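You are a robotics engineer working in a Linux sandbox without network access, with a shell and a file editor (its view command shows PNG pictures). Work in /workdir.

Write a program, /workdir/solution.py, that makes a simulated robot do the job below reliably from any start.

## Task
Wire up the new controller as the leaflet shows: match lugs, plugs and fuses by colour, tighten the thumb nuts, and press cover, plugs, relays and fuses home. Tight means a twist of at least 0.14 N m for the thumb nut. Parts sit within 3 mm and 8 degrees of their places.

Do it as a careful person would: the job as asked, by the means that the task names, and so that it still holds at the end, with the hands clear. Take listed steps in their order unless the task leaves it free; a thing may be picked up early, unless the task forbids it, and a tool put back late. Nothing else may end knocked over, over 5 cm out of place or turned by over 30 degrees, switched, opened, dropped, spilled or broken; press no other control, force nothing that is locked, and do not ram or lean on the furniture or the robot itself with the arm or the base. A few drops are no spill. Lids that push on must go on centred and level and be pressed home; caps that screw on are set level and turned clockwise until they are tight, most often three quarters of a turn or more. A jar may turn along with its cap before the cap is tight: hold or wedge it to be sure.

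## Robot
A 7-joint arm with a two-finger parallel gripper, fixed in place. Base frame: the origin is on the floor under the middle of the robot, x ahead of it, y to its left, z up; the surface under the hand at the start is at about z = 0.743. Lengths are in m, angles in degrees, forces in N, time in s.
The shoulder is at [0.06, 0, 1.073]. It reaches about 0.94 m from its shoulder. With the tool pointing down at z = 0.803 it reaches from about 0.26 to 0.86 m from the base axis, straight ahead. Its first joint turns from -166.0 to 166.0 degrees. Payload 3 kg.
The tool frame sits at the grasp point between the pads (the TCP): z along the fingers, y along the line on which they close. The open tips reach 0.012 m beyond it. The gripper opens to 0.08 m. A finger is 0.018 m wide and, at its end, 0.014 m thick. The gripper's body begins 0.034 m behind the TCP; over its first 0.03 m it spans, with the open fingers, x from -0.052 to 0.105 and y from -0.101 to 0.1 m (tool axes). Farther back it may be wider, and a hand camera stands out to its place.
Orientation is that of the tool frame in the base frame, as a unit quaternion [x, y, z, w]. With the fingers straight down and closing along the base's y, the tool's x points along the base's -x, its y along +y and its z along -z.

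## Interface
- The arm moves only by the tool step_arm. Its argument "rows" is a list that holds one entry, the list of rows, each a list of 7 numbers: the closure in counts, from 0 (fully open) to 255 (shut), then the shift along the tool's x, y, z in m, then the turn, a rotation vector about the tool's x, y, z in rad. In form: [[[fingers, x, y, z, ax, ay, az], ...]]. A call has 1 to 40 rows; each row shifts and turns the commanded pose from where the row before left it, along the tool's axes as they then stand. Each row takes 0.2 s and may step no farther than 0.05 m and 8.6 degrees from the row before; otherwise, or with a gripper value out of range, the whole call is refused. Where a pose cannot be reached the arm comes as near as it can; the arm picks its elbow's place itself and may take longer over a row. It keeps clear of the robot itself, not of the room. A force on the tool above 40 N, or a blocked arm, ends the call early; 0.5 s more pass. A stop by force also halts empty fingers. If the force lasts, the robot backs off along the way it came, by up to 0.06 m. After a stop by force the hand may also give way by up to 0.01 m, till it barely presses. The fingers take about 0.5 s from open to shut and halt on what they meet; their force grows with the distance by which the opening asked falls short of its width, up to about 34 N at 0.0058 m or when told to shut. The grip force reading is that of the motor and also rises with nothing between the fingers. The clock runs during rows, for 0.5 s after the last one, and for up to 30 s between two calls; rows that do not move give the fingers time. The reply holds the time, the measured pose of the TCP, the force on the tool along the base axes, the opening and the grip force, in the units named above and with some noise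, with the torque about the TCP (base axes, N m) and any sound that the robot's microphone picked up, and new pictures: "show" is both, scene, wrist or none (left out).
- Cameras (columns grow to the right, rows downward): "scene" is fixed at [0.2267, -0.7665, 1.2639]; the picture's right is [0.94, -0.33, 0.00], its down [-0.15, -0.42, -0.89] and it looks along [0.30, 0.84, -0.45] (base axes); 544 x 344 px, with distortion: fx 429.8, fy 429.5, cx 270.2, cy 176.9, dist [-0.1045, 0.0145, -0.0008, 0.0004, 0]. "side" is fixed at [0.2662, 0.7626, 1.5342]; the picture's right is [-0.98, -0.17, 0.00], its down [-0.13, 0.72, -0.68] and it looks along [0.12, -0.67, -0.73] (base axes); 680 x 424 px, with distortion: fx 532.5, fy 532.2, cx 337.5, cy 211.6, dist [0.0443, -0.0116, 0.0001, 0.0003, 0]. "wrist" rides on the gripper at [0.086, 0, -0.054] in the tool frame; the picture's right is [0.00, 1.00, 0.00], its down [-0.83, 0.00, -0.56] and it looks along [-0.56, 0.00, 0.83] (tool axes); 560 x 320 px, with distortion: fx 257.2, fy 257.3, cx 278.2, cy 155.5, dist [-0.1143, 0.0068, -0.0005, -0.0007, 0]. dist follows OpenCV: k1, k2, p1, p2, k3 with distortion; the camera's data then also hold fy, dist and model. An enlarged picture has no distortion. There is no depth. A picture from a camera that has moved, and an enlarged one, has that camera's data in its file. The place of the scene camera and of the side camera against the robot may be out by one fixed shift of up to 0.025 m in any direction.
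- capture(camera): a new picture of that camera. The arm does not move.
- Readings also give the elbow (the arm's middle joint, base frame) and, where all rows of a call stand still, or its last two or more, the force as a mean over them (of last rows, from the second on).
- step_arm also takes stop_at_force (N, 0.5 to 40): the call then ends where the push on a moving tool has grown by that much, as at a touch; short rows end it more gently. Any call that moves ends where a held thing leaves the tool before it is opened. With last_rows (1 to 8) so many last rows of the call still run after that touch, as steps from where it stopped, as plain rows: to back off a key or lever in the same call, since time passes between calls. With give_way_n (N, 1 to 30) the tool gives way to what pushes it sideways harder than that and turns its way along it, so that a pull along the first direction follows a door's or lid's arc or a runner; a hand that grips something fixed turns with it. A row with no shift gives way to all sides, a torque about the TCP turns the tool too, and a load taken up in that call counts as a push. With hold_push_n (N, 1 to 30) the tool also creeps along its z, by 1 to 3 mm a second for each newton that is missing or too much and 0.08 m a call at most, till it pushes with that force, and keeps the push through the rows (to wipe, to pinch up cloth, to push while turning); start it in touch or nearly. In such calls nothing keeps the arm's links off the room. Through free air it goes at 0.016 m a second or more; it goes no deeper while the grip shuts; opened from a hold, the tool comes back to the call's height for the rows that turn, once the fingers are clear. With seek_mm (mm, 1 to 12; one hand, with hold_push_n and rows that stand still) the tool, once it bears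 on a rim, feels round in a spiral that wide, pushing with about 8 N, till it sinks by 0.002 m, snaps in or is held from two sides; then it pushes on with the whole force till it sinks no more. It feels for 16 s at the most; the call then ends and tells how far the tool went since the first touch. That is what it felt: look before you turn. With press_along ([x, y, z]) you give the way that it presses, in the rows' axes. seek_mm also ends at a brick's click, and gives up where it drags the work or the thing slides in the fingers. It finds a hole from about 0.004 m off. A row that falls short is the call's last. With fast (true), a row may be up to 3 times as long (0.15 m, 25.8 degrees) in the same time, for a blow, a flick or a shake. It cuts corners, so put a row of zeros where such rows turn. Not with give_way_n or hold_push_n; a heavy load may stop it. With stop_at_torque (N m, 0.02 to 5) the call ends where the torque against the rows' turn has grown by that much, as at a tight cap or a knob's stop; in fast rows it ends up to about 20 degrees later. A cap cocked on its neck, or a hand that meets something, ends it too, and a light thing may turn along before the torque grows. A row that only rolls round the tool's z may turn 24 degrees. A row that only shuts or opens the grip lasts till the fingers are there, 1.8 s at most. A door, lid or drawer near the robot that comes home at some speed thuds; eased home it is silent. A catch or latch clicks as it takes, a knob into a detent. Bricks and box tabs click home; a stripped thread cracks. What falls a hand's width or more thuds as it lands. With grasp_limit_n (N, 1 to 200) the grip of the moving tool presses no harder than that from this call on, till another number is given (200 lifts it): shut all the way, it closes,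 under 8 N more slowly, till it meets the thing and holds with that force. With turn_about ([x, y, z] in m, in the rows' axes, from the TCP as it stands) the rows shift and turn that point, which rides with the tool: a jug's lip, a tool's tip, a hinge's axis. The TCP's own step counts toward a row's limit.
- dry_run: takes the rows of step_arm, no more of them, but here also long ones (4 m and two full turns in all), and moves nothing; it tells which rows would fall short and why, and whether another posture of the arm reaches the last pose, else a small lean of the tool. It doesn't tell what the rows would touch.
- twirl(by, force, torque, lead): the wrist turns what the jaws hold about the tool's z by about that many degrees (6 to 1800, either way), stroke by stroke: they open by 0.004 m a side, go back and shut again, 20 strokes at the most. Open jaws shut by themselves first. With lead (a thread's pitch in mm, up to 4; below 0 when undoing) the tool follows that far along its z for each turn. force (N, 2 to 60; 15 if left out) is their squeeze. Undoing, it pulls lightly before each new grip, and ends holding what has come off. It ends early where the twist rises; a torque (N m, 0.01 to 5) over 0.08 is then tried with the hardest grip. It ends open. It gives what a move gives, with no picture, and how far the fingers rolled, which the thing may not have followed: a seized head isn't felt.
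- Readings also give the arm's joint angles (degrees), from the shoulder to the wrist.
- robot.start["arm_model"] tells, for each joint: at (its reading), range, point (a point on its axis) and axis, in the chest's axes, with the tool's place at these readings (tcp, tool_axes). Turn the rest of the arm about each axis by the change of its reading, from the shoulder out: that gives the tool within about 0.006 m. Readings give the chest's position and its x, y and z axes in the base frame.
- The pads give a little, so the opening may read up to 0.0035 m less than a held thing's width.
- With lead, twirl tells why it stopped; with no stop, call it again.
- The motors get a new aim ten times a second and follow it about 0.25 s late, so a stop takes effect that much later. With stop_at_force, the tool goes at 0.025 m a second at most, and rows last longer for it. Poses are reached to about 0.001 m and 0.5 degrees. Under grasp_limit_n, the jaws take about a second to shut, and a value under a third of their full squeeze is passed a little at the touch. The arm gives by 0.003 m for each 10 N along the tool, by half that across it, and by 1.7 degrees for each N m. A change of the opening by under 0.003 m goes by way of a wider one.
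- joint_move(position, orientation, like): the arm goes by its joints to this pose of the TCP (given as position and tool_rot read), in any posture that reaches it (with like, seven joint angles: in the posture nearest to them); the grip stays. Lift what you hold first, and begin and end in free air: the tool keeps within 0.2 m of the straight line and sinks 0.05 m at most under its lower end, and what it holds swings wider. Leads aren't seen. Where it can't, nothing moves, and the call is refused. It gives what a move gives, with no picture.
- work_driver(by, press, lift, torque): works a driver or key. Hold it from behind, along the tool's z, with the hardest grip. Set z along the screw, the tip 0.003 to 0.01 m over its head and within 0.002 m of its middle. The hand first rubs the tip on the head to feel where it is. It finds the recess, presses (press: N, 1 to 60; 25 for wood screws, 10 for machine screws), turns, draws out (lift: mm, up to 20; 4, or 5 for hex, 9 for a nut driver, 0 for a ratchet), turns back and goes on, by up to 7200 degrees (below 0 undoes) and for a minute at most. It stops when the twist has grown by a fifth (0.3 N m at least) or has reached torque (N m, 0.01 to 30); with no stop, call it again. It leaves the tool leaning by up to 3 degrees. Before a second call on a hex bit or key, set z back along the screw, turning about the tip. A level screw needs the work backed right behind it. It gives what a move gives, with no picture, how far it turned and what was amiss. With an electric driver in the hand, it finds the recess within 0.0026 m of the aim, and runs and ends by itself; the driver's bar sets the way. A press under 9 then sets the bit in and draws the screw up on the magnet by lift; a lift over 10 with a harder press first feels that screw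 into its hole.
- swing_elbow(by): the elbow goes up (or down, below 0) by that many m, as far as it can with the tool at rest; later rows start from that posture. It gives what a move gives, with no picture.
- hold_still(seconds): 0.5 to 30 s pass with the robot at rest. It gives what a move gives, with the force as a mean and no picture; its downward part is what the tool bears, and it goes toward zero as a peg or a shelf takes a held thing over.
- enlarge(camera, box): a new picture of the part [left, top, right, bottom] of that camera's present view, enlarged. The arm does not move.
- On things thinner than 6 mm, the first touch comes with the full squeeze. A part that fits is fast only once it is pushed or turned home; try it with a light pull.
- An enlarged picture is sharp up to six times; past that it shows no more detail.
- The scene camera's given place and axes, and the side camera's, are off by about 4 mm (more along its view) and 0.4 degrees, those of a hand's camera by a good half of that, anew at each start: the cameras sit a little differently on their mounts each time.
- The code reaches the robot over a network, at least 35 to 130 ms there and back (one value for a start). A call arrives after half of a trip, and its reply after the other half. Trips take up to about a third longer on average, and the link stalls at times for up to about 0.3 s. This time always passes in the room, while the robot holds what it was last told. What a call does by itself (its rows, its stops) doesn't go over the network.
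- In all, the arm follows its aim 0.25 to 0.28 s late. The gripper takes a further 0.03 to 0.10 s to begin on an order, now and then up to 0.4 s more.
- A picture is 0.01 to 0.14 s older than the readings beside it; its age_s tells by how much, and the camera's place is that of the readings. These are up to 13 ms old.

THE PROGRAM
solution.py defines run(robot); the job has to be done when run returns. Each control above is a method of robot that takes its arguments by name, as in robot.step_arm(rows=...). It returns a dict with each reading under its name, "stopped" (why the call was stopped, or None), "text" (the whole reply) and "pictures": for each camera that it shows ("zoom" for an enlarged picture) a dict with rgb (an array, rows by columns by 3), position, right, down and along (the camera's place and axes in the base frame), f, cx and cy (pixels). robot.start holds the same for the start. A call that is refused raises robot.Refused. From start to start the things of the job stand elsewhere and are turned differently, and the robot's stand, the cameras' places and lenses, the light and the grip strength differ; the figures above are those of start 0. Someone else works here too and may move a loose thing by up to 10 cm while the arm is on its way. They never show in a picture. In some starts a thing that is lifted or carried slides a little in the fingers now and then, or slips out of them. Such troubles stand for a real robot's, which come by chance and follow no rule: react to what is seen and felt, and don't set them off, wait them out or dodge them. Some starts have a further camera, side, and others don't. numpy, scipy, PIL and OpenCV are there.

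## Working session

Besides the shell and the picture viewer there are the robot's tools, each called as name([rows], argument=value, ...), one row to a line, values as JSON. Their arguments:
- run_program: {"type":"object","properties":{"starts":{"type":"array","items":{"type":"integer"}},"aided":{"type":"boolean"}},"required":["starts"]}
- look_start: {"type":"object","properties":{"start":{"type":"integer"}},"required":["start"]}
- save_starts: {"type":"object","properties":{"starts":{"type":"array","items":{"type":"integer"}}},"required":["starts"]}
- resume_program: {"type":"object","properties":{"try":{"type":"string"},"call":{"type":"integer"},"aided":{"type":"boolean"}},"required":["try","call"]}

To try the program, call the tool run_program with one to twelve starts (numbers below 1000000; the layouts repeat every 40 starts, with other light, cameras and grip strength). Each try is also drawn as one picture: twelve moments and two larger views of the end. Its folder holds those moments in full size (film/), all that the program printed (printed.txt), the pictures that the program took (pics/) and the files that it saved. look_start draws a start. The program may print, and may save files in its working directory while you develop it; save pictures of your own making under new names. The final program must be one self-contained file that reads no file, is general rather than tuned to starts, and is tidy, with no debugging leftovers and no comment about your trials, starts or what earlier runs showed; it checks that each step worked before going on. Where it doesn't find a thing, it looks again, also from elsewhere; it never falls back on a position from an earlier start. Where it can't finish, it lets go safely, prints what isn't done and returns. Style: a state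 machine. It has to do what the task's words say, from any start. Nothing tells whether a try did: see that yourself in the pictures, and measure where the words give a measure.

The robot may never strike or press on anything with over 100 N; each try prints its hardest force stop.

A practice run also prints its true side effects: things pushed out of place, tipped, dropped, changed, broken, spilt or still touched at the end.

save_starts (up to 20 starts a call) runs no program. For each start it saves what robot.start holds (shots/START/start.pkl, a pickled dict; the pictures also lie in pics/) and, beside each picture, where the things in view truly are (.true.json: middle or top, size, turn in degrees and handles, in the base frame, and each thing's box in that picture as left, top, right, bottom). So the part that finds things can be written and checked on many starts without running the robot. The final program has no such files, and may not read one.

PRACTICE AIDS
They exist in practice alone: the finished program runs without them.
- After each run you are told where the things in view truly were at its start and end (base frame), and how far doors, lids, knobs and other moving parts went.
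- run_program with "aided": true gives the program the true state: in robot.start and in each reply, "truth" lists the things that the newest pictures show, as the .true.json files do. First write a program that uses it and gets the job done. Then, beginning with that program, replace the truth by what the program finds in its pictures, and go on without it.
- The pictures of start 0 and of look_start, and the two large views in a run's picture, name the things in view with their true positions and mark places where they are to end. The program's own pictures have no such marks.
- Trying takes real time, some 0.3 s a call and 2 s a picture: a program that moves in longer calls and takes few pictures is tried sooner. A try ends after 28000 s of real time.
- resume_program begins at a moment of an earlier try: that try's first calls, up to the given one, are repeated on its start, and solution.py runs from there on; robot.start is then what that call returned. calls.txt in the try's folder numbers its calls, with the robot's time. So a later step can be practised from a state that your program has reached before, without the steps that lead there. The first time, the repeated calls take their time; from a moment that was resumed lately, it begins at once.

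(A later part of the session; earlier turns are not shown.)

View /tmp/m.png

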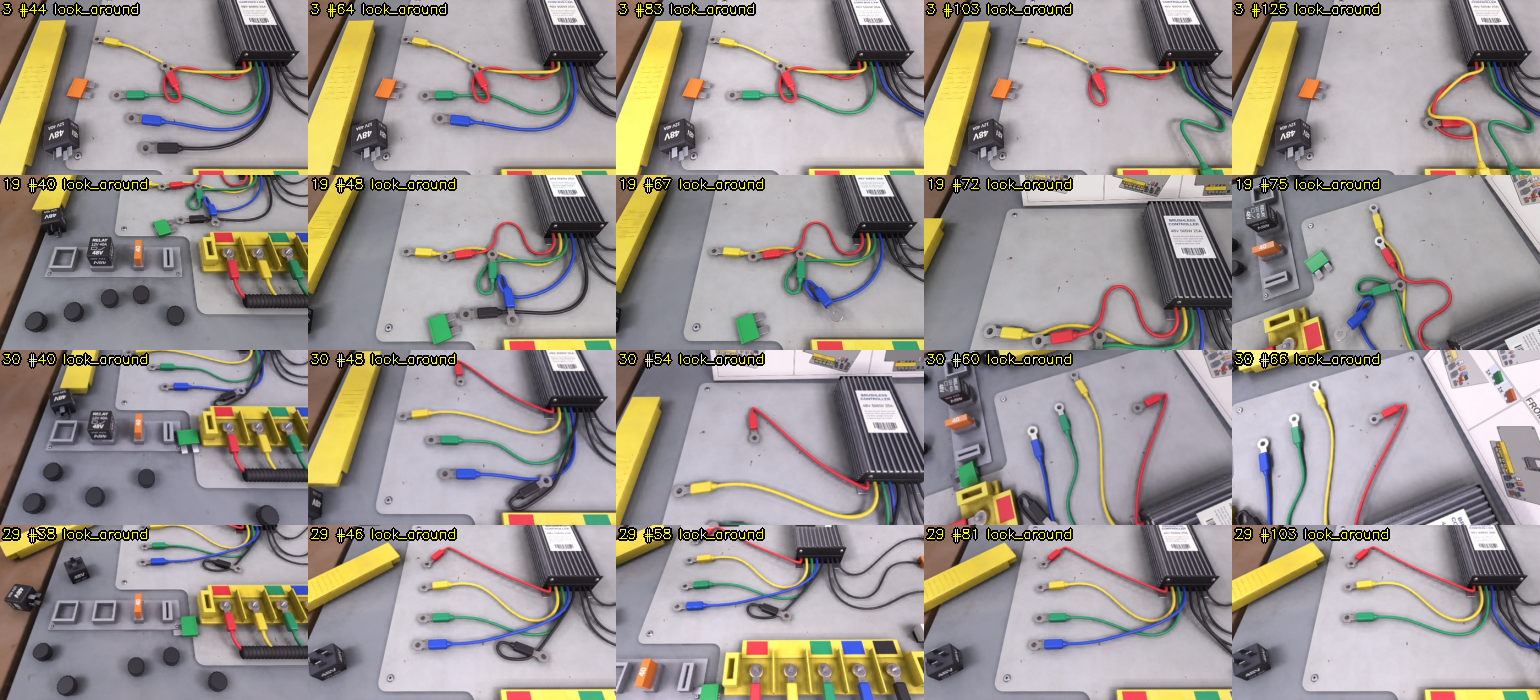

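```bash
cd /workdir && wc -l src/*.py dev/*.py && cat src/00_head.py src/10_geom.py src/15_model.py src/16_parts.py
```

```text
    13 src/00_head.py
   180 src/10_geom.py
    80 src/15_model.py
    30 src/16_parts.py
   157 src/20_view.py
    79 src/25_colour.py
    82 src/27_search.py
   246 src/30_arm.py
    78 src/40_site.py
   103 src/42_terrain.py
    85 src/45_plan.py
   249 src/50_kinds.py
   138 src/60_job.py
    10 dev/boot.py
     6 dev/build.py
    43 dev/exlib.py
    50 dev/lib.py
    33 dev/m_board.py
    22 dev/m_board2.py
    42 dev/m_board3.py
    52 dev/m_dims.py
    30 dev/m_par.py
    22 dev/m_parts.py
    32 dev/measure.py
    16 dev/mont.py
    34 dev/replan.py
    12 dev/resume.py
     9 dev/seq.py
     5 dev/show.py
    10 dev/stats.py
    15 dev/t_find.py
    21 dev/t_off.py
    11 dev/t_spot.py
    78 dev/tracer.py
    25 dev/tri.py
  2098 total
"""Wires up the controller: lugs, thumb nuts, cover, plugs, relays and fuses.

Lengths are in millimetres and angles in degrees; metres appear only where the
robot is called. Poses are 4 x 4 matrices. The board frame has its origin on the
board under the middle stud, x towards the controller and y towards the red stud.
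"""
import itertools

import cv2
import numpy as np
from scipy.ndimage import percentile_filter
from scipy.spatial import ConvexHull
from scipy.spatial.transform import Rotation
# --------------------------------------------------------------------------- poses

X, Y, Z = np.eye(3)


def unit(v):
    v = np.asarray(v, float)
    return v / (np.linalg.norm(v, axis=-1, keepdims=True) + 1e-12)


def norm(v):
    return float(np.linalg.norm(v))


def shift(*offset):
    pose = np.eye(4)
    pose[:3, 3] = np.ravel(offset)
    return pose


def turn(axis, degrees):
    pose = np.eye(4)
    pose[:3, :3] = Rotation.from_rotvec(np.radians(degrees) * np.asarray(axis, float)).as_matrix()
    return pose


def twist(v):
    """The pose for a shift v[:3] and a rotation vector v[3:]."""
    return shift(v[:3]) @ turn(v[3:], 1.0)


def untwist(pose):
    return np.r_[pose[:3, 3], Rotation.from_matrix(pose[:3, :3]).as_rotvec(degrees=True)]


def inverse(pose):
    out = np.eye(4)
    out[:3, :3] = pose[:3, :3].T
    out[:3, 3] = -pose[:3, :3].T @ pose[:3, 3]
    return out


def apply(pose, points):
    return np.asarray(points, float) @ pose[:3, :3].T + pose[:3, 3]


def placed(pose, position):
    out = pose.copy()
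    out[:3, 3] = position
    return out


def frame(position, x_axis, z_axis):
    z_axis = unit(z_axis)
    y_axis = unit(np.cross(z_axis, x_axis))
    pose = shift(position)
    pose[:3, :3] = np.column_stack([np.cross(y_axis, z_axis), y_axis, z_axis])
    return pose


def blend(a, b, share):
    rotation = untwist(inverse(a) @ b)[3:]
    return placed(a @ turn(rotation, share), a[:3, 3] + share * (b[:3, 3] - a[:3, 3]))


def gap(a, b):
    """Distance and angle between two poses."""
    v = untwist(inverse(a) @ b)
    return norm(v[:3]), norm(v[3:])


def heading(v):
    return float(np.degrees(np.arctan2(v[1], v[0])))


def wrap(degrees):
    return (degrees + 180.0) % 360.0 - 180.0


def angle_between(a, b):
    return float(np.degrees(np.arccos(np.clip(unit(a) @ unit(b), -1, 1))))


# --------------------------------------------------------------------------- shapes

class Solid:
    """A convex body. Its edges count in a picture where they are sharp or form its outline."""

    def __init__(self, corners, traced=True):
        hull = ConvexHull(np.asarray(corners, float))
        self.corners = hull.points[hull.vertices]
        self.planes = np.unique(np.round(hull.equations, 5), axis=0)
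        self.edges = []
        for face, others in enumerate(hull.neighbors if traced else []):
            for k, other in enumerate(others):
                n1, n2 = hull.equations[face, :3], hull.equations[other, :3]
                if other > face and n1 @ n2 < 0.9999:
                    self.edges.append((*hull.points[np.delete(hull.simplices[face], k)], n1, n2))

    def depth(self, points):
        """About how far outside the points lie; below zero they are inside."""
        return (points @ self.planes[:, :3].T + self.planes[:, 3]).max(axis=1)

    def hides(self, points, eye, grow=-0.05):
        near = points @ self.planes[:, :3].T + self.planes[:, 3] - grow
        rate = (eye - points) @ self.planes[:, :3].T
        cross = -near / np.where(np.abs(rate) < 1e-9, 1e-9, rate)
        enter = np.where(rate < -1e-9, cross, 0.0).max(axis=1)
        leave = np.where(rate < -1e-9, 1.0, cross).min(axis=1)
        return np.maximum(enter, 0.0) < np.minimum(leave, 1.0)


def span(extent):
    return (-extent / 2, extent / 2) if np.isscalar(extent) else extent


def box(x, y, z, bevel=0.0, at=(0, 0, 0), traced=True):
    """A box from three extents, each a centred length or a pair of limits."""
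    limits = np.array([span(x), span(y), span(z)], float) + [bevel, -bevel]
    signs = np.array(list(itertools.product((-1, 1), repeat=3)))
    corners = np.array(list(itertools.product(*limits)))
    if bevel:
        fan = unit([v for v in itertools.product((0, 1), repeat=3) if any(v)])
        corners = (corners[:, None] + bevel * signs[:, None] * fan).reshape(-1, 3)
    return Solid(corners + at, traced)


def circle(radius, z, count=24):
    angles = np.arange(count) * 2 * np.pi / count
    return np.column_stack([radius * np.cos(angles), radius * np.sin(angles), np.full(count, float(z))])


def rectangle(x, y, z):
    (x0, x1), (y0, y1) = span(x), span(y)
    return np.array([(x0, y0, z), (x1, y0, z), (x1, y1, z), (x0, y1, z)], float)


def cylinder(radius, z, at=(0, 0, 0), traced=True):
    return Solid(np.vstack([circle(radius, h, 24 if traced else 10) for h in z]) + at, traced)


class Shape:
    """Solids, with outlines drawn on their upper faces, as points along all their edges."""

    def __init__(self, solids, outlines=(), spacing=1.2):
        self.solids = list(solids)
        self.corners = np.vstack([s.corners for s in self.solids])
        edges = [(*e, e[2] @ e[3] < 0.5, k) for k, s in enumerate(self.solids) for e in s.edges]
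        for loop in outlines:
            edges += [(a, b, Z, Z, True, -1) for a, b in zip(loop, np.roll(loop, 1, axis=0))]
        rows = []
        for a, b, n1, n2, sharp, owner in edges:
            count = int(norm(b - a) / spacing + 0.4)
            rows += [np.r_[a + (b - a) * (i + 0.5) / count, unit(b - a), n1, n2, sharp, owner]
                     for i in range(count)]
        table = np.array(rows).reshape(-1, 14)
        self.points, self.tangents, self.n1, self.n2 = (table[:, i:i + 3] for i in (0, 3, 6, 9))
        self.sharp, self.owner = table[:, 12] > 0, table[:, 13].astype(int)

    def hides(self, points, eye, grow=-0.05):
        hidden = np.zeros(len(points), bool)
        for solid in self.solids:
            hidden |= solid.hides(points, eye, grow)
        return hidden

    def depth(self, points):
        return np.min([s.depth(points) for s in self.solids], axis=0)

    def visible(self, view, pose, screens=()):
        """Indices of the edge points that the view shows."""
        eye = apply(inverse(pose), view.eye)
        sight = unit(eye - self.points)
        f1, f2 = (sight * self.n1).sum(axis=1), (sight * self.n2).sum(axis=1)
        shown = ((f1 > 0) != (f2 > 0)) | (self.sharp & (np.minimum(f1, f2) > 0.08))
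        index = np.flatnonzero(shown & view.shows(apply(pose, self.points), 3))
        index = index[~self.hides(self.points[index], eye)]
        for shape, place in [*screens, *view.screens]:
            local = inverse(place)
            index = index[~shape.hides(apply(local @ pose, self.points[index]), apply(local, view.eye), 0.3)]
        return index
# --------------------------------------------------------------------------- the board and the hand

SURFACE_HEIGHT = 743.0
TABLE = -3.0
BENCH_FRONT = -125.0
BENCH_SEAM = 370.0
STUDS = {"black": -84.0, "blue": -42.0, "green": 0.0, "yellow": 42.0, "red": 84.0}
PLUG_SOCKETS = {"white": -148.0, "orange": -186.0, "purple": -224.0}
RELAY_SOCKETS = [(-40.0, -158.0, 22.0), (-40.0, -215.0, 22.0)]
FUSE_HOLDERS = {"green": (10.0, -270.0, 18.0), "orange": (-40.0, -270.0, 18.0)}
RELAY_NESTS = [(-5.0, 263.0, 13.0), (-5.0, 320.0, 13.0)]
FUSE_NESTS = [(-5.0, 170.0, 13.0), (-5.0, 212.0, 13.0)]
STUD_TOP = 27.0
RING_SEAT = 17.3

BOARD = Shape(
    [box(35.8, 15.9, (8, 30), at=(0, y, 0)) for y in (-113, 113)]
    + [box((39.1, 57), 22.9, (6.7, 24), at=(0, y, 0)) for y in PLUG_SOCKETS.values()]
    + [box(34, 32, (-22, 0), at=p) for p in RELAY_SOCKETS]
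    + [box(13.7, 31.7, (-18, 0), at=p) for p in FUSE_HOLDERS.values()]
    + [box(50, 244, (0, 8), traced=False), box((16, 40), 208, (0, 12.5), traced=False),
       box((-74, -56), (-131, 82), (0, 19), traced=False),
       box((178, 350), (-63, 23), (0, 40), traced=False)]
    + [box(50, 2.2, (8, 24), at=(0, y, 0), traced=False) for y in (-63, -21, 21, 63)]
    + [box((-58, -14), 12, (10, 22), at=(0, y, 0), traced=False) for y in STUDS.values()]
    + [cylinder(8, (8, RING_SEAT), at=(0, y, 0), traced=False) for y in STUDS.values()]
    + [cylinder(2.5, (8, STUD_TOP), at=(0, y, 0), traced=False) for y in STUDS.values()]
    + [box((24, 39), 8, (0, 19), at=(0, y, 0), traced=False) for y in PLUG_SOCKETS.values()]
    + [box((39, 56), 22, (0, 6.7), at=(0, y, 0), traced=False) for y in PLUG_SOCKETS.values()],
    [rectangle(18, 27.9, 12.65) + (29, y, 0) for c, y in STUDS.items() if c != "yellow"]
    + [rectangle(24, 40, 0.1) + (x, y, 0) for x, y, _ in FUSE_HOLDERS.values()],
    spacing=2.0)

PLATE = Shape([box((-80, 355), (-300, 135), (TABLE, 0), traced=False), box((40, 355), (135, 250), (TABLE, 0), traced=False)])
LEAFLET = Shape([box((372, 500), 430, (0, 250), traced=False)])
TRAY = Shape([box((-30, 20), (150, 344), (TABLE, -1), traced=False)]
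             + [box(32, 14, (-14, 0), at=p, traced=False) for p in FUSE_NESTS]
             + [box(32, 30, (-14, 0), at=p, traced=False) for p in RELAY_NESTS])

# Coloured spots by which the board is first made out: colour, x, y, weight.
LANDMARKS = (
    [("blue", x + dx, y + dy, 1) for x, y, _ in RELAY_SOCKETS for dx in (-8, 8) for dy in (-8, 8)]
    + [("yellow", x, y, 1) for x in (-15, 15) for y in (-113, -63, -21, 21, 63, 113)]
    + [(c, x, y, 1) for c, y in STUDS.items() if c != "black" for x in (-28, 29)]
    + [(c, x, y, 1) for c, y in PLUG_SOCKETS.items() if c != "white" for x in (44, 52)]
    + [("grey", x, y, 1) for x in (-105, 85) for y in (-240, -160, -80, 0)])

DOWN = turn(Y, 180)
CAMERA = shift(85.55, 0, -54.1) @ turn(Y, -34.23) @ turn(Z, 90)


def finger_shape(side):
    def section(z, half_width, inner, outer):
        return [(x, side * y, z) for x in (-half_width, half_width) for y in (inner, outer)]

    return Shape([Solid(section(12.2, 8.8, 0, 13.5) + section(-6.3, 8.8, 0, 14.5)),
                  Solid(section(-6.3, 8.8, 7, 14.5) + section(-36, 10.5, 12, 26.5), traced=False)])


FINGERS = {side: finger_shape(side) for side in (-1, 1)}


def fingers_at(pose, opening):
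    return [(shape, pose @ shift(0, side * opening / 2, 0)) for side, shape in FINGERS.items()]


def grid(xs, ys, zs):
    return np.array(list(itertools.product(xs, ys, zs)), float)


# Points on the underside of the hand, and for each the finger (-1, 1) or the body (0) that it belongs to.
FINGER_POINTS = np.vstack([grid(np.linspace(-8.8, 8.8, 5), np.linspace(0, 13.5, 4), [12.2])] + [
    grid((-half, 0, half), (inner, (inner + outer) / 2, outer), [z])
    for z, half, inner, outer in ((3, 8.8, 0, 14), (-6, 8.8, 0, 14.5), (-16, 9.4, 9, 18.5), (-26, 10, 10, 22.5))])
BODY_POINTS = np.vstack(
    [grid(xs, np.linspace(-101, 101, 23), [z]) for xs, z in (((-18, 0, 18), -35), ((-25, 25), -68), ((-32, 32), -100))]
    + [grid([x], np.linspace(-24, 24, 5), [z]) for x, z in ((-35, -34), (-52.5, -45.6), (-48, -75))]
    + [grid([x], (-14, 0, 14), [z]) for x, z in ((105, -60), (94, -46), (78, -48), (60, -72))])
HAND_POINTS = np.vstack([FINGER_POINTS, FINGER_POINTS * (1, -1, 1), BODY_POINTS])
HAND_SIDES = np.repeat([1, -1, 0], [len(FINGER_POINTS), len(FINGER_POINTS), len(BODY_POINTS)])
# --------------------------------------------------------------------------- the shapes of the loose parts

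def strain_relief(x):
    return Solid(apply(shift(x, 0, 0) @ turn(Y, -90), np.vstack([circle(3.6, 0, 8), circle(2.5, 6, 8)])), traced=False)


# Lug: origin in the middle of the sleeve, x towards the ring.
RING = np.array([27.0, 0.0, 0.0])
SHANK = Shape([box(25.8, 11.3, 10.8, bevel=1.9), box((13, 21), 7.8, 2), strain_relief(-13)], spacing=0.9)
LUG = Shape([*SHANK.solids, cylinder(7.6, (-0.3, 1.0), at=RING)], [circle(3.45, 1.0) + RING], spacing=0.9)

# Plug: origin in the middle of the body, x towards the nose.
PLUG = Shape([box(22, 20, 12.6, bevel=1.0), box((9, 21), 15.3, 8.3, bevel=1.0), strain_relief(-11)], spacing=0.9)

# Thumb nut: origin in the middle of its foot.
NUT = Shape([cylinder(10.1, (6.2, 19.5)), cylinder(6.0, (0, 6), traced=False)], spacing=0.9)

# Cover: origin in the middle of its top, x along it.
COVER = Shape([box(242, 44, (-2.5, 0), bevel=0.8), box(202, 42, (-17, -2.5), traced=False)]
              + [box(16, 36, (-17, -2.5), at=(x, 0, 0), traced=False) for x in (-113, 113)]
              + [box(5, 22, (-24, -17), at=(x, 0, 0), traced=False) for x in (-113, 113)], spacing=2.5)

# Relay: origin in the middle of the case, pins down, x towards the pin that stands crosswise.
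RELAY = Shape([box(30.4, 28.2, (-11.6, 14.6), bevel=0.5), box(30.2, 28.0, (-14.2, -11.6)),
               box(0.8, 6.3, (-24.8, -14), at=(8.6, 0, 0))]
              + [box(6.3, 0.8, (-24.8, -14), at=p) for p in ((-8.6, 0, 0), (0, 8.6, 0), (0, -8.6, 0))])

# Fuse: origin in the middle of the body, blades down, x along its width.
FUSE = Shape([box(28.8, 7.9, (-11, 9.3), bevel=0.8), box(29.4, 8.7, (9.3, 11), bevel=0.5)]
             + [box(8, 0.8, (-23, -11), at=(x, 0, 0)) for x in (-8, 8)], spacing=0.9)
```

```bash
cd /workdir && cat src/20_view.py src/25_colour.py src/27_search.py
```

```text
# --------------------------------------------------------------------------- pictures

class Mount:
    """How a camera really sits, compared with the place that the robot gives for it."""

    def __init__(self):
        self.error = np.eye(4)
        self.scale = 1.0
        self.to_work = np.eye(4)
        self.cast = np.ones(3, np.float32)


class View:
    """A picture without distortion, with its camera."""

    def __init__(self, picture, mount, screens=()):
        self.f = float(picture["f"])
        self.centre = np.array([picture["cx"], picture["cy"]], float)
        rgb = np.ascontiguousarray(picture["rgb"])
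        if picture.get("dist") is not None:
            wanted = np.array([[self.f, 0, self.centre[0]], [0, self.f, self.centre[1]], [0, 0, 1]])
            given = wanted.copy()
            given[1, 1] = picture.get("fy", self.f)
            rgb = cv2.undistort(rgb, given, np.asarray(picture["dist"], float), None, wanted)
        self.rgb = rgb.astype(np.float32)
        self.size = np.array(rgb.shape[1::-1])
        self.given = frame(1000 * np.asarray(picture["position"]), picture["right"], picture["along"])
        self.mount = mount
        self.screens = list(screens)
        self.maps = {}

    @property
    def pose(self):
        return self.mount.to_work @ self.given @ self.mount.error

    @property
    def eye(self):
        return self.pose[:3, 3]

    def project(self, points):
        local = apply(inverse(self.pose), points)
        return self.f * self.mount.scale * local[..., :2] / np.maximum(local[..., 2:], 1.0) + self.centre

    def shows(self, points, margin=0):
        pixels = self.project(points)
        return ((pixels >= margin) & (pixels <= self.size - 1 - margin)).all(axis=-1)

    def rays(self, pixels):
        flat = (np.asarray(pixels, float) - self.centre) / (self.f * self.mount.scale)
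        return unit(np.concatenate([flat, np.ones_like(flat[..., :1])], axis=-1) @ self.pose[:3, :3].T)

    def at_height(self, pixels, z):
        rays = self.rays(pixels)
        return self.eye + rays * (z - self.eye[2]) / rays[..., 2:]

    def pixels_per_mm(self, point):
        return self.f / norm(self.eye - point)

    def sample(self, pixels, image=None):
        pixels = np.asarray(pixels, np.float32)
        return cv2.remap(self.rgb if image is None else image, pixels[..., 0], pixels[..., 1],
                         cv2.INTER_LINEAR, borderMode=cv2.BORDER_REPLICATE)


class EdgeMatch:
    """The picture's edges that lie nearest to those of a shape, within a reach in pixels."""

    def __init__(self, view, shape, pose, reach, screens=()):
        self.view = view
        self.index = shape.visible(view, pose, screens)
        self.points = shape.points[self.index]
        pixels = view.project(apply(pose, self.points))
        along = unit(view.project(apply(pose, self.points + 0.1 * shape.tangents[self.index])) - pixels)
        self.normals = along[:, ::-1] * (1, -1)
        self.found, self.weight = pixels, np.zeros(len(pixels))
        if not len(pixels):
            return
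        step = max(0.5, reach / 16)
        offsets = np.arange(-reach - 3 * step, reach + 3.5 * step, step)
        line = pixels[:, None] + offsets[:, None] * self.normals[:, None]
        profile = np.sqrt(np.mean([view.sample(line + s * along[:, None]) for s in (-2, -1, 0, 1, 2)], axis=0) + 8)
        slope = np.linalg.norm(profile[:, 4:] + profile[:, 3:-1] - profile[:, 1:-3] - profile[:, :-4], axis=2)
        offsets = offsets[3:-3]
        left, middle, right = slope[:, :-2], slope[:, 1:-1], slope[:, 2:]
        score = np.sqrt(middle) * (middle >= left) * (middle > right) * np.exp(-0.8 * (offsets / reach) ** 2)
        best = (np.arange(len(pixels)), score.argmax(axis=1))
        bend = np.maximum(2 * middle[best] - left[best] - right[best], 1e-6)
        offset = offsets[best[1]] + step * np.clip(0.5 * (right[best] - left[best]) / bend, -0.5, 0.5)
        self.found = pixels + offset[:, None] * self.normals
        self.weight = np.clip((middle[best] - 0.5) / 2.0, 0, 1) * (score[best] > 0)

    def errors(self, pose):
        return ((self.view.project(apply(pose, self.points)) - self.found) * self.normals).sum(axis=1)


def robust_step(errors, count, weight, spread, prior=None):
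    """Least squares with outliers over `count` small changes. prior(change) gives further, plain errors."""
    def linear(function):
        base = function(np.zeros(count))
        return base, np.column_stack([(function(0.01 * e) - base) / 0.01 for e in np.eye(count)])

    base, slope = linear(errors)
    held, held_slope = linear(prior or (lambda change: 0.01 * change))
    change = np.zeros(count)
    for width in (4, 2.5, 1.5, 1, 1):
        w = weight / (1 + ((base + slope @ change) / (width * spread)) ** 2) ** 2 / (4 * spread ** 2)
        change = -np.linalg.solve((slope.T * w) @ slope + held_slope.T @ held_slope + 1e-6 * np.eye(count),
                                  (slope.T * w) @ base + held_slope.T @ held)
    return change


def agreement(matches, pose, within):
    """The share of the edge points at which the pictures have an edge within so many millimetres."""
    good = [(np.abs(m.errors(pose)) < max(1.0, within * m.view.pixels_per_mm(pose[:3, 3]))) & (m.weight > 0.15)
            for m in matches]
    return float(np.mean(np.concatenate(good))) if sum(map(len, good)) >= 15 else 0.0


def fit(shape, guess, views, slack, reaches=(2.0, 1.4, 0.9, 0.6, 0.45), pivot=None, screens=()):
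    """Moves the shape from the guess until its edges lie on those of the views. Gives pose and agreement.

    slack: how far the guess may be off, along and about the axes of the pivot, or those of the board.
    """
    pivot = shift(guess[:3, 3]) if pivot is None else pivot
    offset, matches = np.zeros(6), []

    def moved(change):
        return pivot @ twist(offset + change) @ inverse(pivot) @ guess

    for reach in reaches:
        pose = moved(0)
        pixels = [max(2.0, reach * view.pixels_per_mm(pose[:3, 3])) for view in views]
        matches = [EdgeMatch(view, shape, pose, r, screens) for view, r in zip(views, pixels)]
        offset = offset + robust_step(lambda c: np.concatenate([m.errors(moved(c)) for m in matches]), 6,
                                      np.concatenate([m.weight for m in matches]), max(pixels) / 4,
                                      lambda c: (offset + c) / slack)
    return moved(0), agreement(matches, moved(0), 0.25)


def likeliest(shape, poses, view, screens=()):
    """Of some poses close to each other, the one in which most of the shape's edges meet an edge of the view."""
    poses = np.asarray(poses)
    index = shape.visible(view, poses[len(poses) // 2], screens)
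    if len(index) < 10:
        return poses[len(poses) // 2]
    pixels, ahead = (view.project(points @ poses[:, :3, :3].transpose(0, 2, 1) + poses[:, None, :3, 3])
                     for points in (shape.points[index], shape.points[index] + 0.1 * shape.tangents[index]))
    normals = unit(ahead - pixels)[..., ::-1] * (1, -1)
    image = np.sqrt(cv2.GaussianBlur(view.rgb, (0, 0), 1.0) + 8)
    inner, outer = (view.sample(pixels + side * normals, image) for side in (-1.5, 1.5))
    return poses[np.minimum(np.linalg.norm(inner - outer, axis=2), 2.0).mean(axis=1).argmax()]


def slides(view, reach):
    """Shifts across the view, by up to `reach` either way."""
    steps = np.linspace(-reach, reach, 31)
    return np.array([shift(view.pose[:3, :3] @ step) for step in grid(steps, steps, [0])])
# --------------------------------------------------------------------------- colours

# Middle of the hue, half its range and the least saturation.
HUES = {"red": (357, 12, 0.42), "orange": (24, 12, 0.52), "yellow": (52, 13, 0.35),
        "green": (148, 28, 0.3), "blue": (222, 20, 0.38), "purple": (272, 22, 0.33)}


def ramp(values, zero, one):
    return np.clip((values - zero) / (one - zero), 0, 1).astype(np.float32)


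def grey_balance(rgb):
    """The camera's colour cast, from the grey surfaces that fill most of a wide picture."""
    pixels = rgb.reshape(-1, 3)[::7]
    pixels = pixels[(pixels.min(axis=1) > 50) & (pixels.max(axis=1) < 245)]
    tint = pixels / pixels.mean(axis=1, keepdims=True)
    grey = np.ptp(tint, axis=1) < 0.3
    if grey.sum() < 100:
        return np.ones(3, np.float32)
    light = pixels[:, 1] >= np.median(pixels[grey, 1])
    return np.median(tint[grey & light], axis=0).astype(np.float32)


def ground_level(view, value):
    """The brightness of the ground around each pixel."""
    window = int(np.clip(12 * view.f / view.eye[2], 9, 31))
    return cv2.resize(percentile_filter(value[5::10, 5::10], 65, size=window), value.shape[::-1]) + 1e-3


def colour_map(view, colour):
    """For each pixel of the view, from 0 to 1, how well it matches the colour."""
    if colour not in view.maps:
        balanced = cv2.GaussianBlur(view.rgb / view.mount.cast, (0, 0), 0.6) / np.float32(255)
        hue, saturation, value = cv2.split(cv2.cvtColor(balanced, cv2.COLOR_RGB2HSV))
        if colour in HUES:
            middle, half, least = HUES[colour]
            match = (ramp(np.abs(wrap(hue - middle)), half + 3, half - 3)
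                     * ramp(saturation, least - 0.08, least + 0.08) * ramp(value * saturation, 0.06, 0.12))
        else:
            level = ground_level(view, value)
            match = {"grey": lambda: ramp(saturation, 0.3, 0.2),
                     "black": lambda: ramp(value / level, 0.85, 0.3) * ramp(value * saturation, 0.14, 0.09),
                     "white": lambda: ramp(value / level, 0.98, 1.25) * ramp(saturation, 0.25, 0.15)}[colour]()
        view.maps[colour] = match
    return view.maps[colour]


class Plan:
    """A level grid of points, on which pictures are laid out as if seen from above."""

    def __init__(self, middle, reach, cell):
        self.cell = cell
        gx, gy = np.meshgrid(*[np.arange(-reach, reach, cell)] * 2)
        self.points = np.dstack([gx, gy, 0 * gx]) + middle

    def lay(self, view, image):
        return view.sample(view.project(self.points), image) * view.shows(self.points)

    def match(self, view, marks, yaws, count=1, apart=14.0):
        """The best level poses for a pattern of (colour, x, y, weight) marks, each with its score up to 1."""
        pad = int(max(np.hypot(x, y) for _, x, y, _ in marks) / self.cell) + 2
        rows, columns = self.points.shape[:2]
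        maps = {c: np.pad(cv2.GaussianBlur(self.lay(view, colour_map(view, c)), (0, 0), 1.0), pad)
                for c in {mark[0] for mark in marks}}
        best, best_yaw = np.full((rows, columns), -1e9, np.float32), np.zeros((rows, columns))
        for yaw in yaws:
            total = np.zeros((rows, columns), np.float32)
            offsets = np.rint(apply(turn(Z, yaw), [(x, y, 0) for _, x, y, _ in marks]) / self.cell).astype(int) + pad
            for (colour, _, _, weight), (i, j, _) in zip(marks, offsets):
                total += np.float32(weight) * maps[colour][j:j + rows, i:i + columns]
            best_yaw[total > best] = yaw
            best = np.maximum(best, total)
        best /= sum(max(0, mark[3]) for mark in marks)
        found = []
        for _ in range(count):
            peak = np.unravel_index(best.argmax(), best.shape)
            found.append((shift(self.points[peak]) @ turn(Z, best_yaw[peak]), float(best[peak])))
            cv2.circle(best, (int(peak[1]), int(peak[0])), int(apart / self.cell), -1.0, -1)
        return found
# --------------------------------------------------------------------------- silhouettes

CHANCE = np.random.default_rng(1)


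def body_map(view, colour, lettered):
    """The colour's map, with white lettering painted over if the part bears any."""
    if not lettered:
        return colour_map(view, colour)
    if (colour, lettered) not in view.maps:
        size = 2 * int(1.6 * view.f / view.eye[2] + 0.5) + 1
        brush = cv2.getStructuringElement(cv2.MORPH_ELLIPSE, (size, size))
        view.maps[colour, lettered] = cv2.morphologyEx(colour_map(view, colour), cv2.MORPH_CLOSE, brush)
    return view.maps[colour, lettered]


def patches(part, view):
    """Where on the bench the view shows patches of the part's colour and thickness, the clearest first."""
    sigma = part.thickness / 2.5 * view.f / view.eye[2]
    shrink = min(1.0, 3.0 / sigma)
    small = cv2.resize(body_map(view, part.colour, part.lettered), None, fx=shrink, fy=shrink, interpolation=cv2.INTER_AREA)
    strength = cv2.GaussianBlur(small, (0, 0), sigma * shrink) - 0.7 * cv2.GaussianBlur(small, (0, 0), 3 * sigma * shrink)
    rows, columns = np.nonzero((strength >= cv2.dilate(strength, np.ones((7, 7)))) & (strength > 0.12))
    order = np.argsort(-strength[rows, columns])
    return view.at_height((np.column_stack([columns, rows])[order] + 0.5) / shrink - 0.5, 10.0)


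def silhouette_scores(part, views, poses, band):
    """For each pose, from 0 to 1, how well the part's outline divides its colour from the surroundings."""
    blob = part.blob
    outward = band * unit(blob.n1 + blob.n2)
    probes = np.vstack([(blob.points + blob.corners.mean(axis=0)) / 2, blob.points - outward, blob.points + outward])
    probes = probes @ poses[:, :3, :3].transpose(0, 2, 1) + poses[:, None, :3, 3]
    total = 0.0
    for view in views:
        eyes = np.einsum("nji,nj->ni", poses[:, :3, :3], view.eye - poses[:, :3, 3])
        front1, front2 = (eyes @ n.T > (blob.points * n).sum(axis=1) for n in (blob.n1, blob.n2))
        rim = front1 != front2
        core, inner, outer = np.split(view.sample(view.project(probes), body_map(view, part.colour, part.lettered)), 3, axis=1)
        step = (np.minimum(core + 0.1, inner) - outer) / np.maximum(core.max(axis=1, keepdims=True), 0.4)
        total = total + ((0.6 * ramp(step, 0.05, 0.45) + 0.4 * step) * rim).sum(axis=1) / np.maximum(rim.sum(axis=1), 1)
    return total / len(views)


def scattered(poses, count, spread):
    """`count` copies of each pose, shifted and turned on the spot by chance; the first stays as it is."""
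    out = np.repeat(poses, count, axis=0)
    noise = CHANCE.normal(size=(len(out), 6)) * spread
    noise[::count] = 0
    out[:, :3, 3] += noise[:, :3]
    out[:, :3, :3] = Rotation.from_rotvec(noise[:, 3:], degrees=True).as_matrix() @ out[:, :3, :3]
    return out


def climb(part, views, poses, spread, band, keep):
    """Improves the best of the poses in ever finer random steps. Gives the best one and its score."""
    poses = poses[np.argsort(-silhouette_scores(part, views, poses, band))[:keep]]
    finest = max(0.8, 1.8 / min(view.pixels_per_mm(poses[0, :3, 3]) for view in views))
    for share in np.geomspace(1.0, 0.35 * finest / band, 12):
        poses = scattered(poses, 24, share * np.asarray(spread))
        scores = silhouette_scores(part, views, poses, max(finest, share * band)).reshape(-1, 24)
        poses = poses[24 * np.arange(len(scores)) + scores.argmax(axis=1)]
    return poses[scores.max(axis=1).argmax()], float(scores.max())


def sightings(part, view, terrain):
    """Resting poses in which the view may show the part, with their scores, the likeliest first."""
    middle, size = part.blob.corners.mean(axis=0), np.ptp(part.blob.corners, axis=0).max()
    spots = patches(part, view)
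    found = []
    for spot in spots[terrain.is_open(spots)][:20]:
        heights = [terrain.read(terrain.ground, spot) + apply(rest, middle)[2] for rest in part.rests]
        poses = np.array([shift(view.at_height(view.project(spot), z) - apply(rest, middle)) @ rest
                          for rest, z in zip(part.rests, heights)])
        step = part.thickness / 5
        found.append(climb(part, [view], scattered(poses, int(12 * size), (size / 6, size / 6, 0, 0, 0, 180)),
                           (step, step, 0, 0, 0, 125 * step / size), part.thickness / 3, 4))
    kept = []
    for pose, score in sorted(found, key=lambda f: -f[1]):
        if terrain.is_open(pose[:3, 3]) and all(norm((pose - other)[:2, 3]) > 10 for other, _ in kept):
            kept.append((pose, score))
    return kept
```

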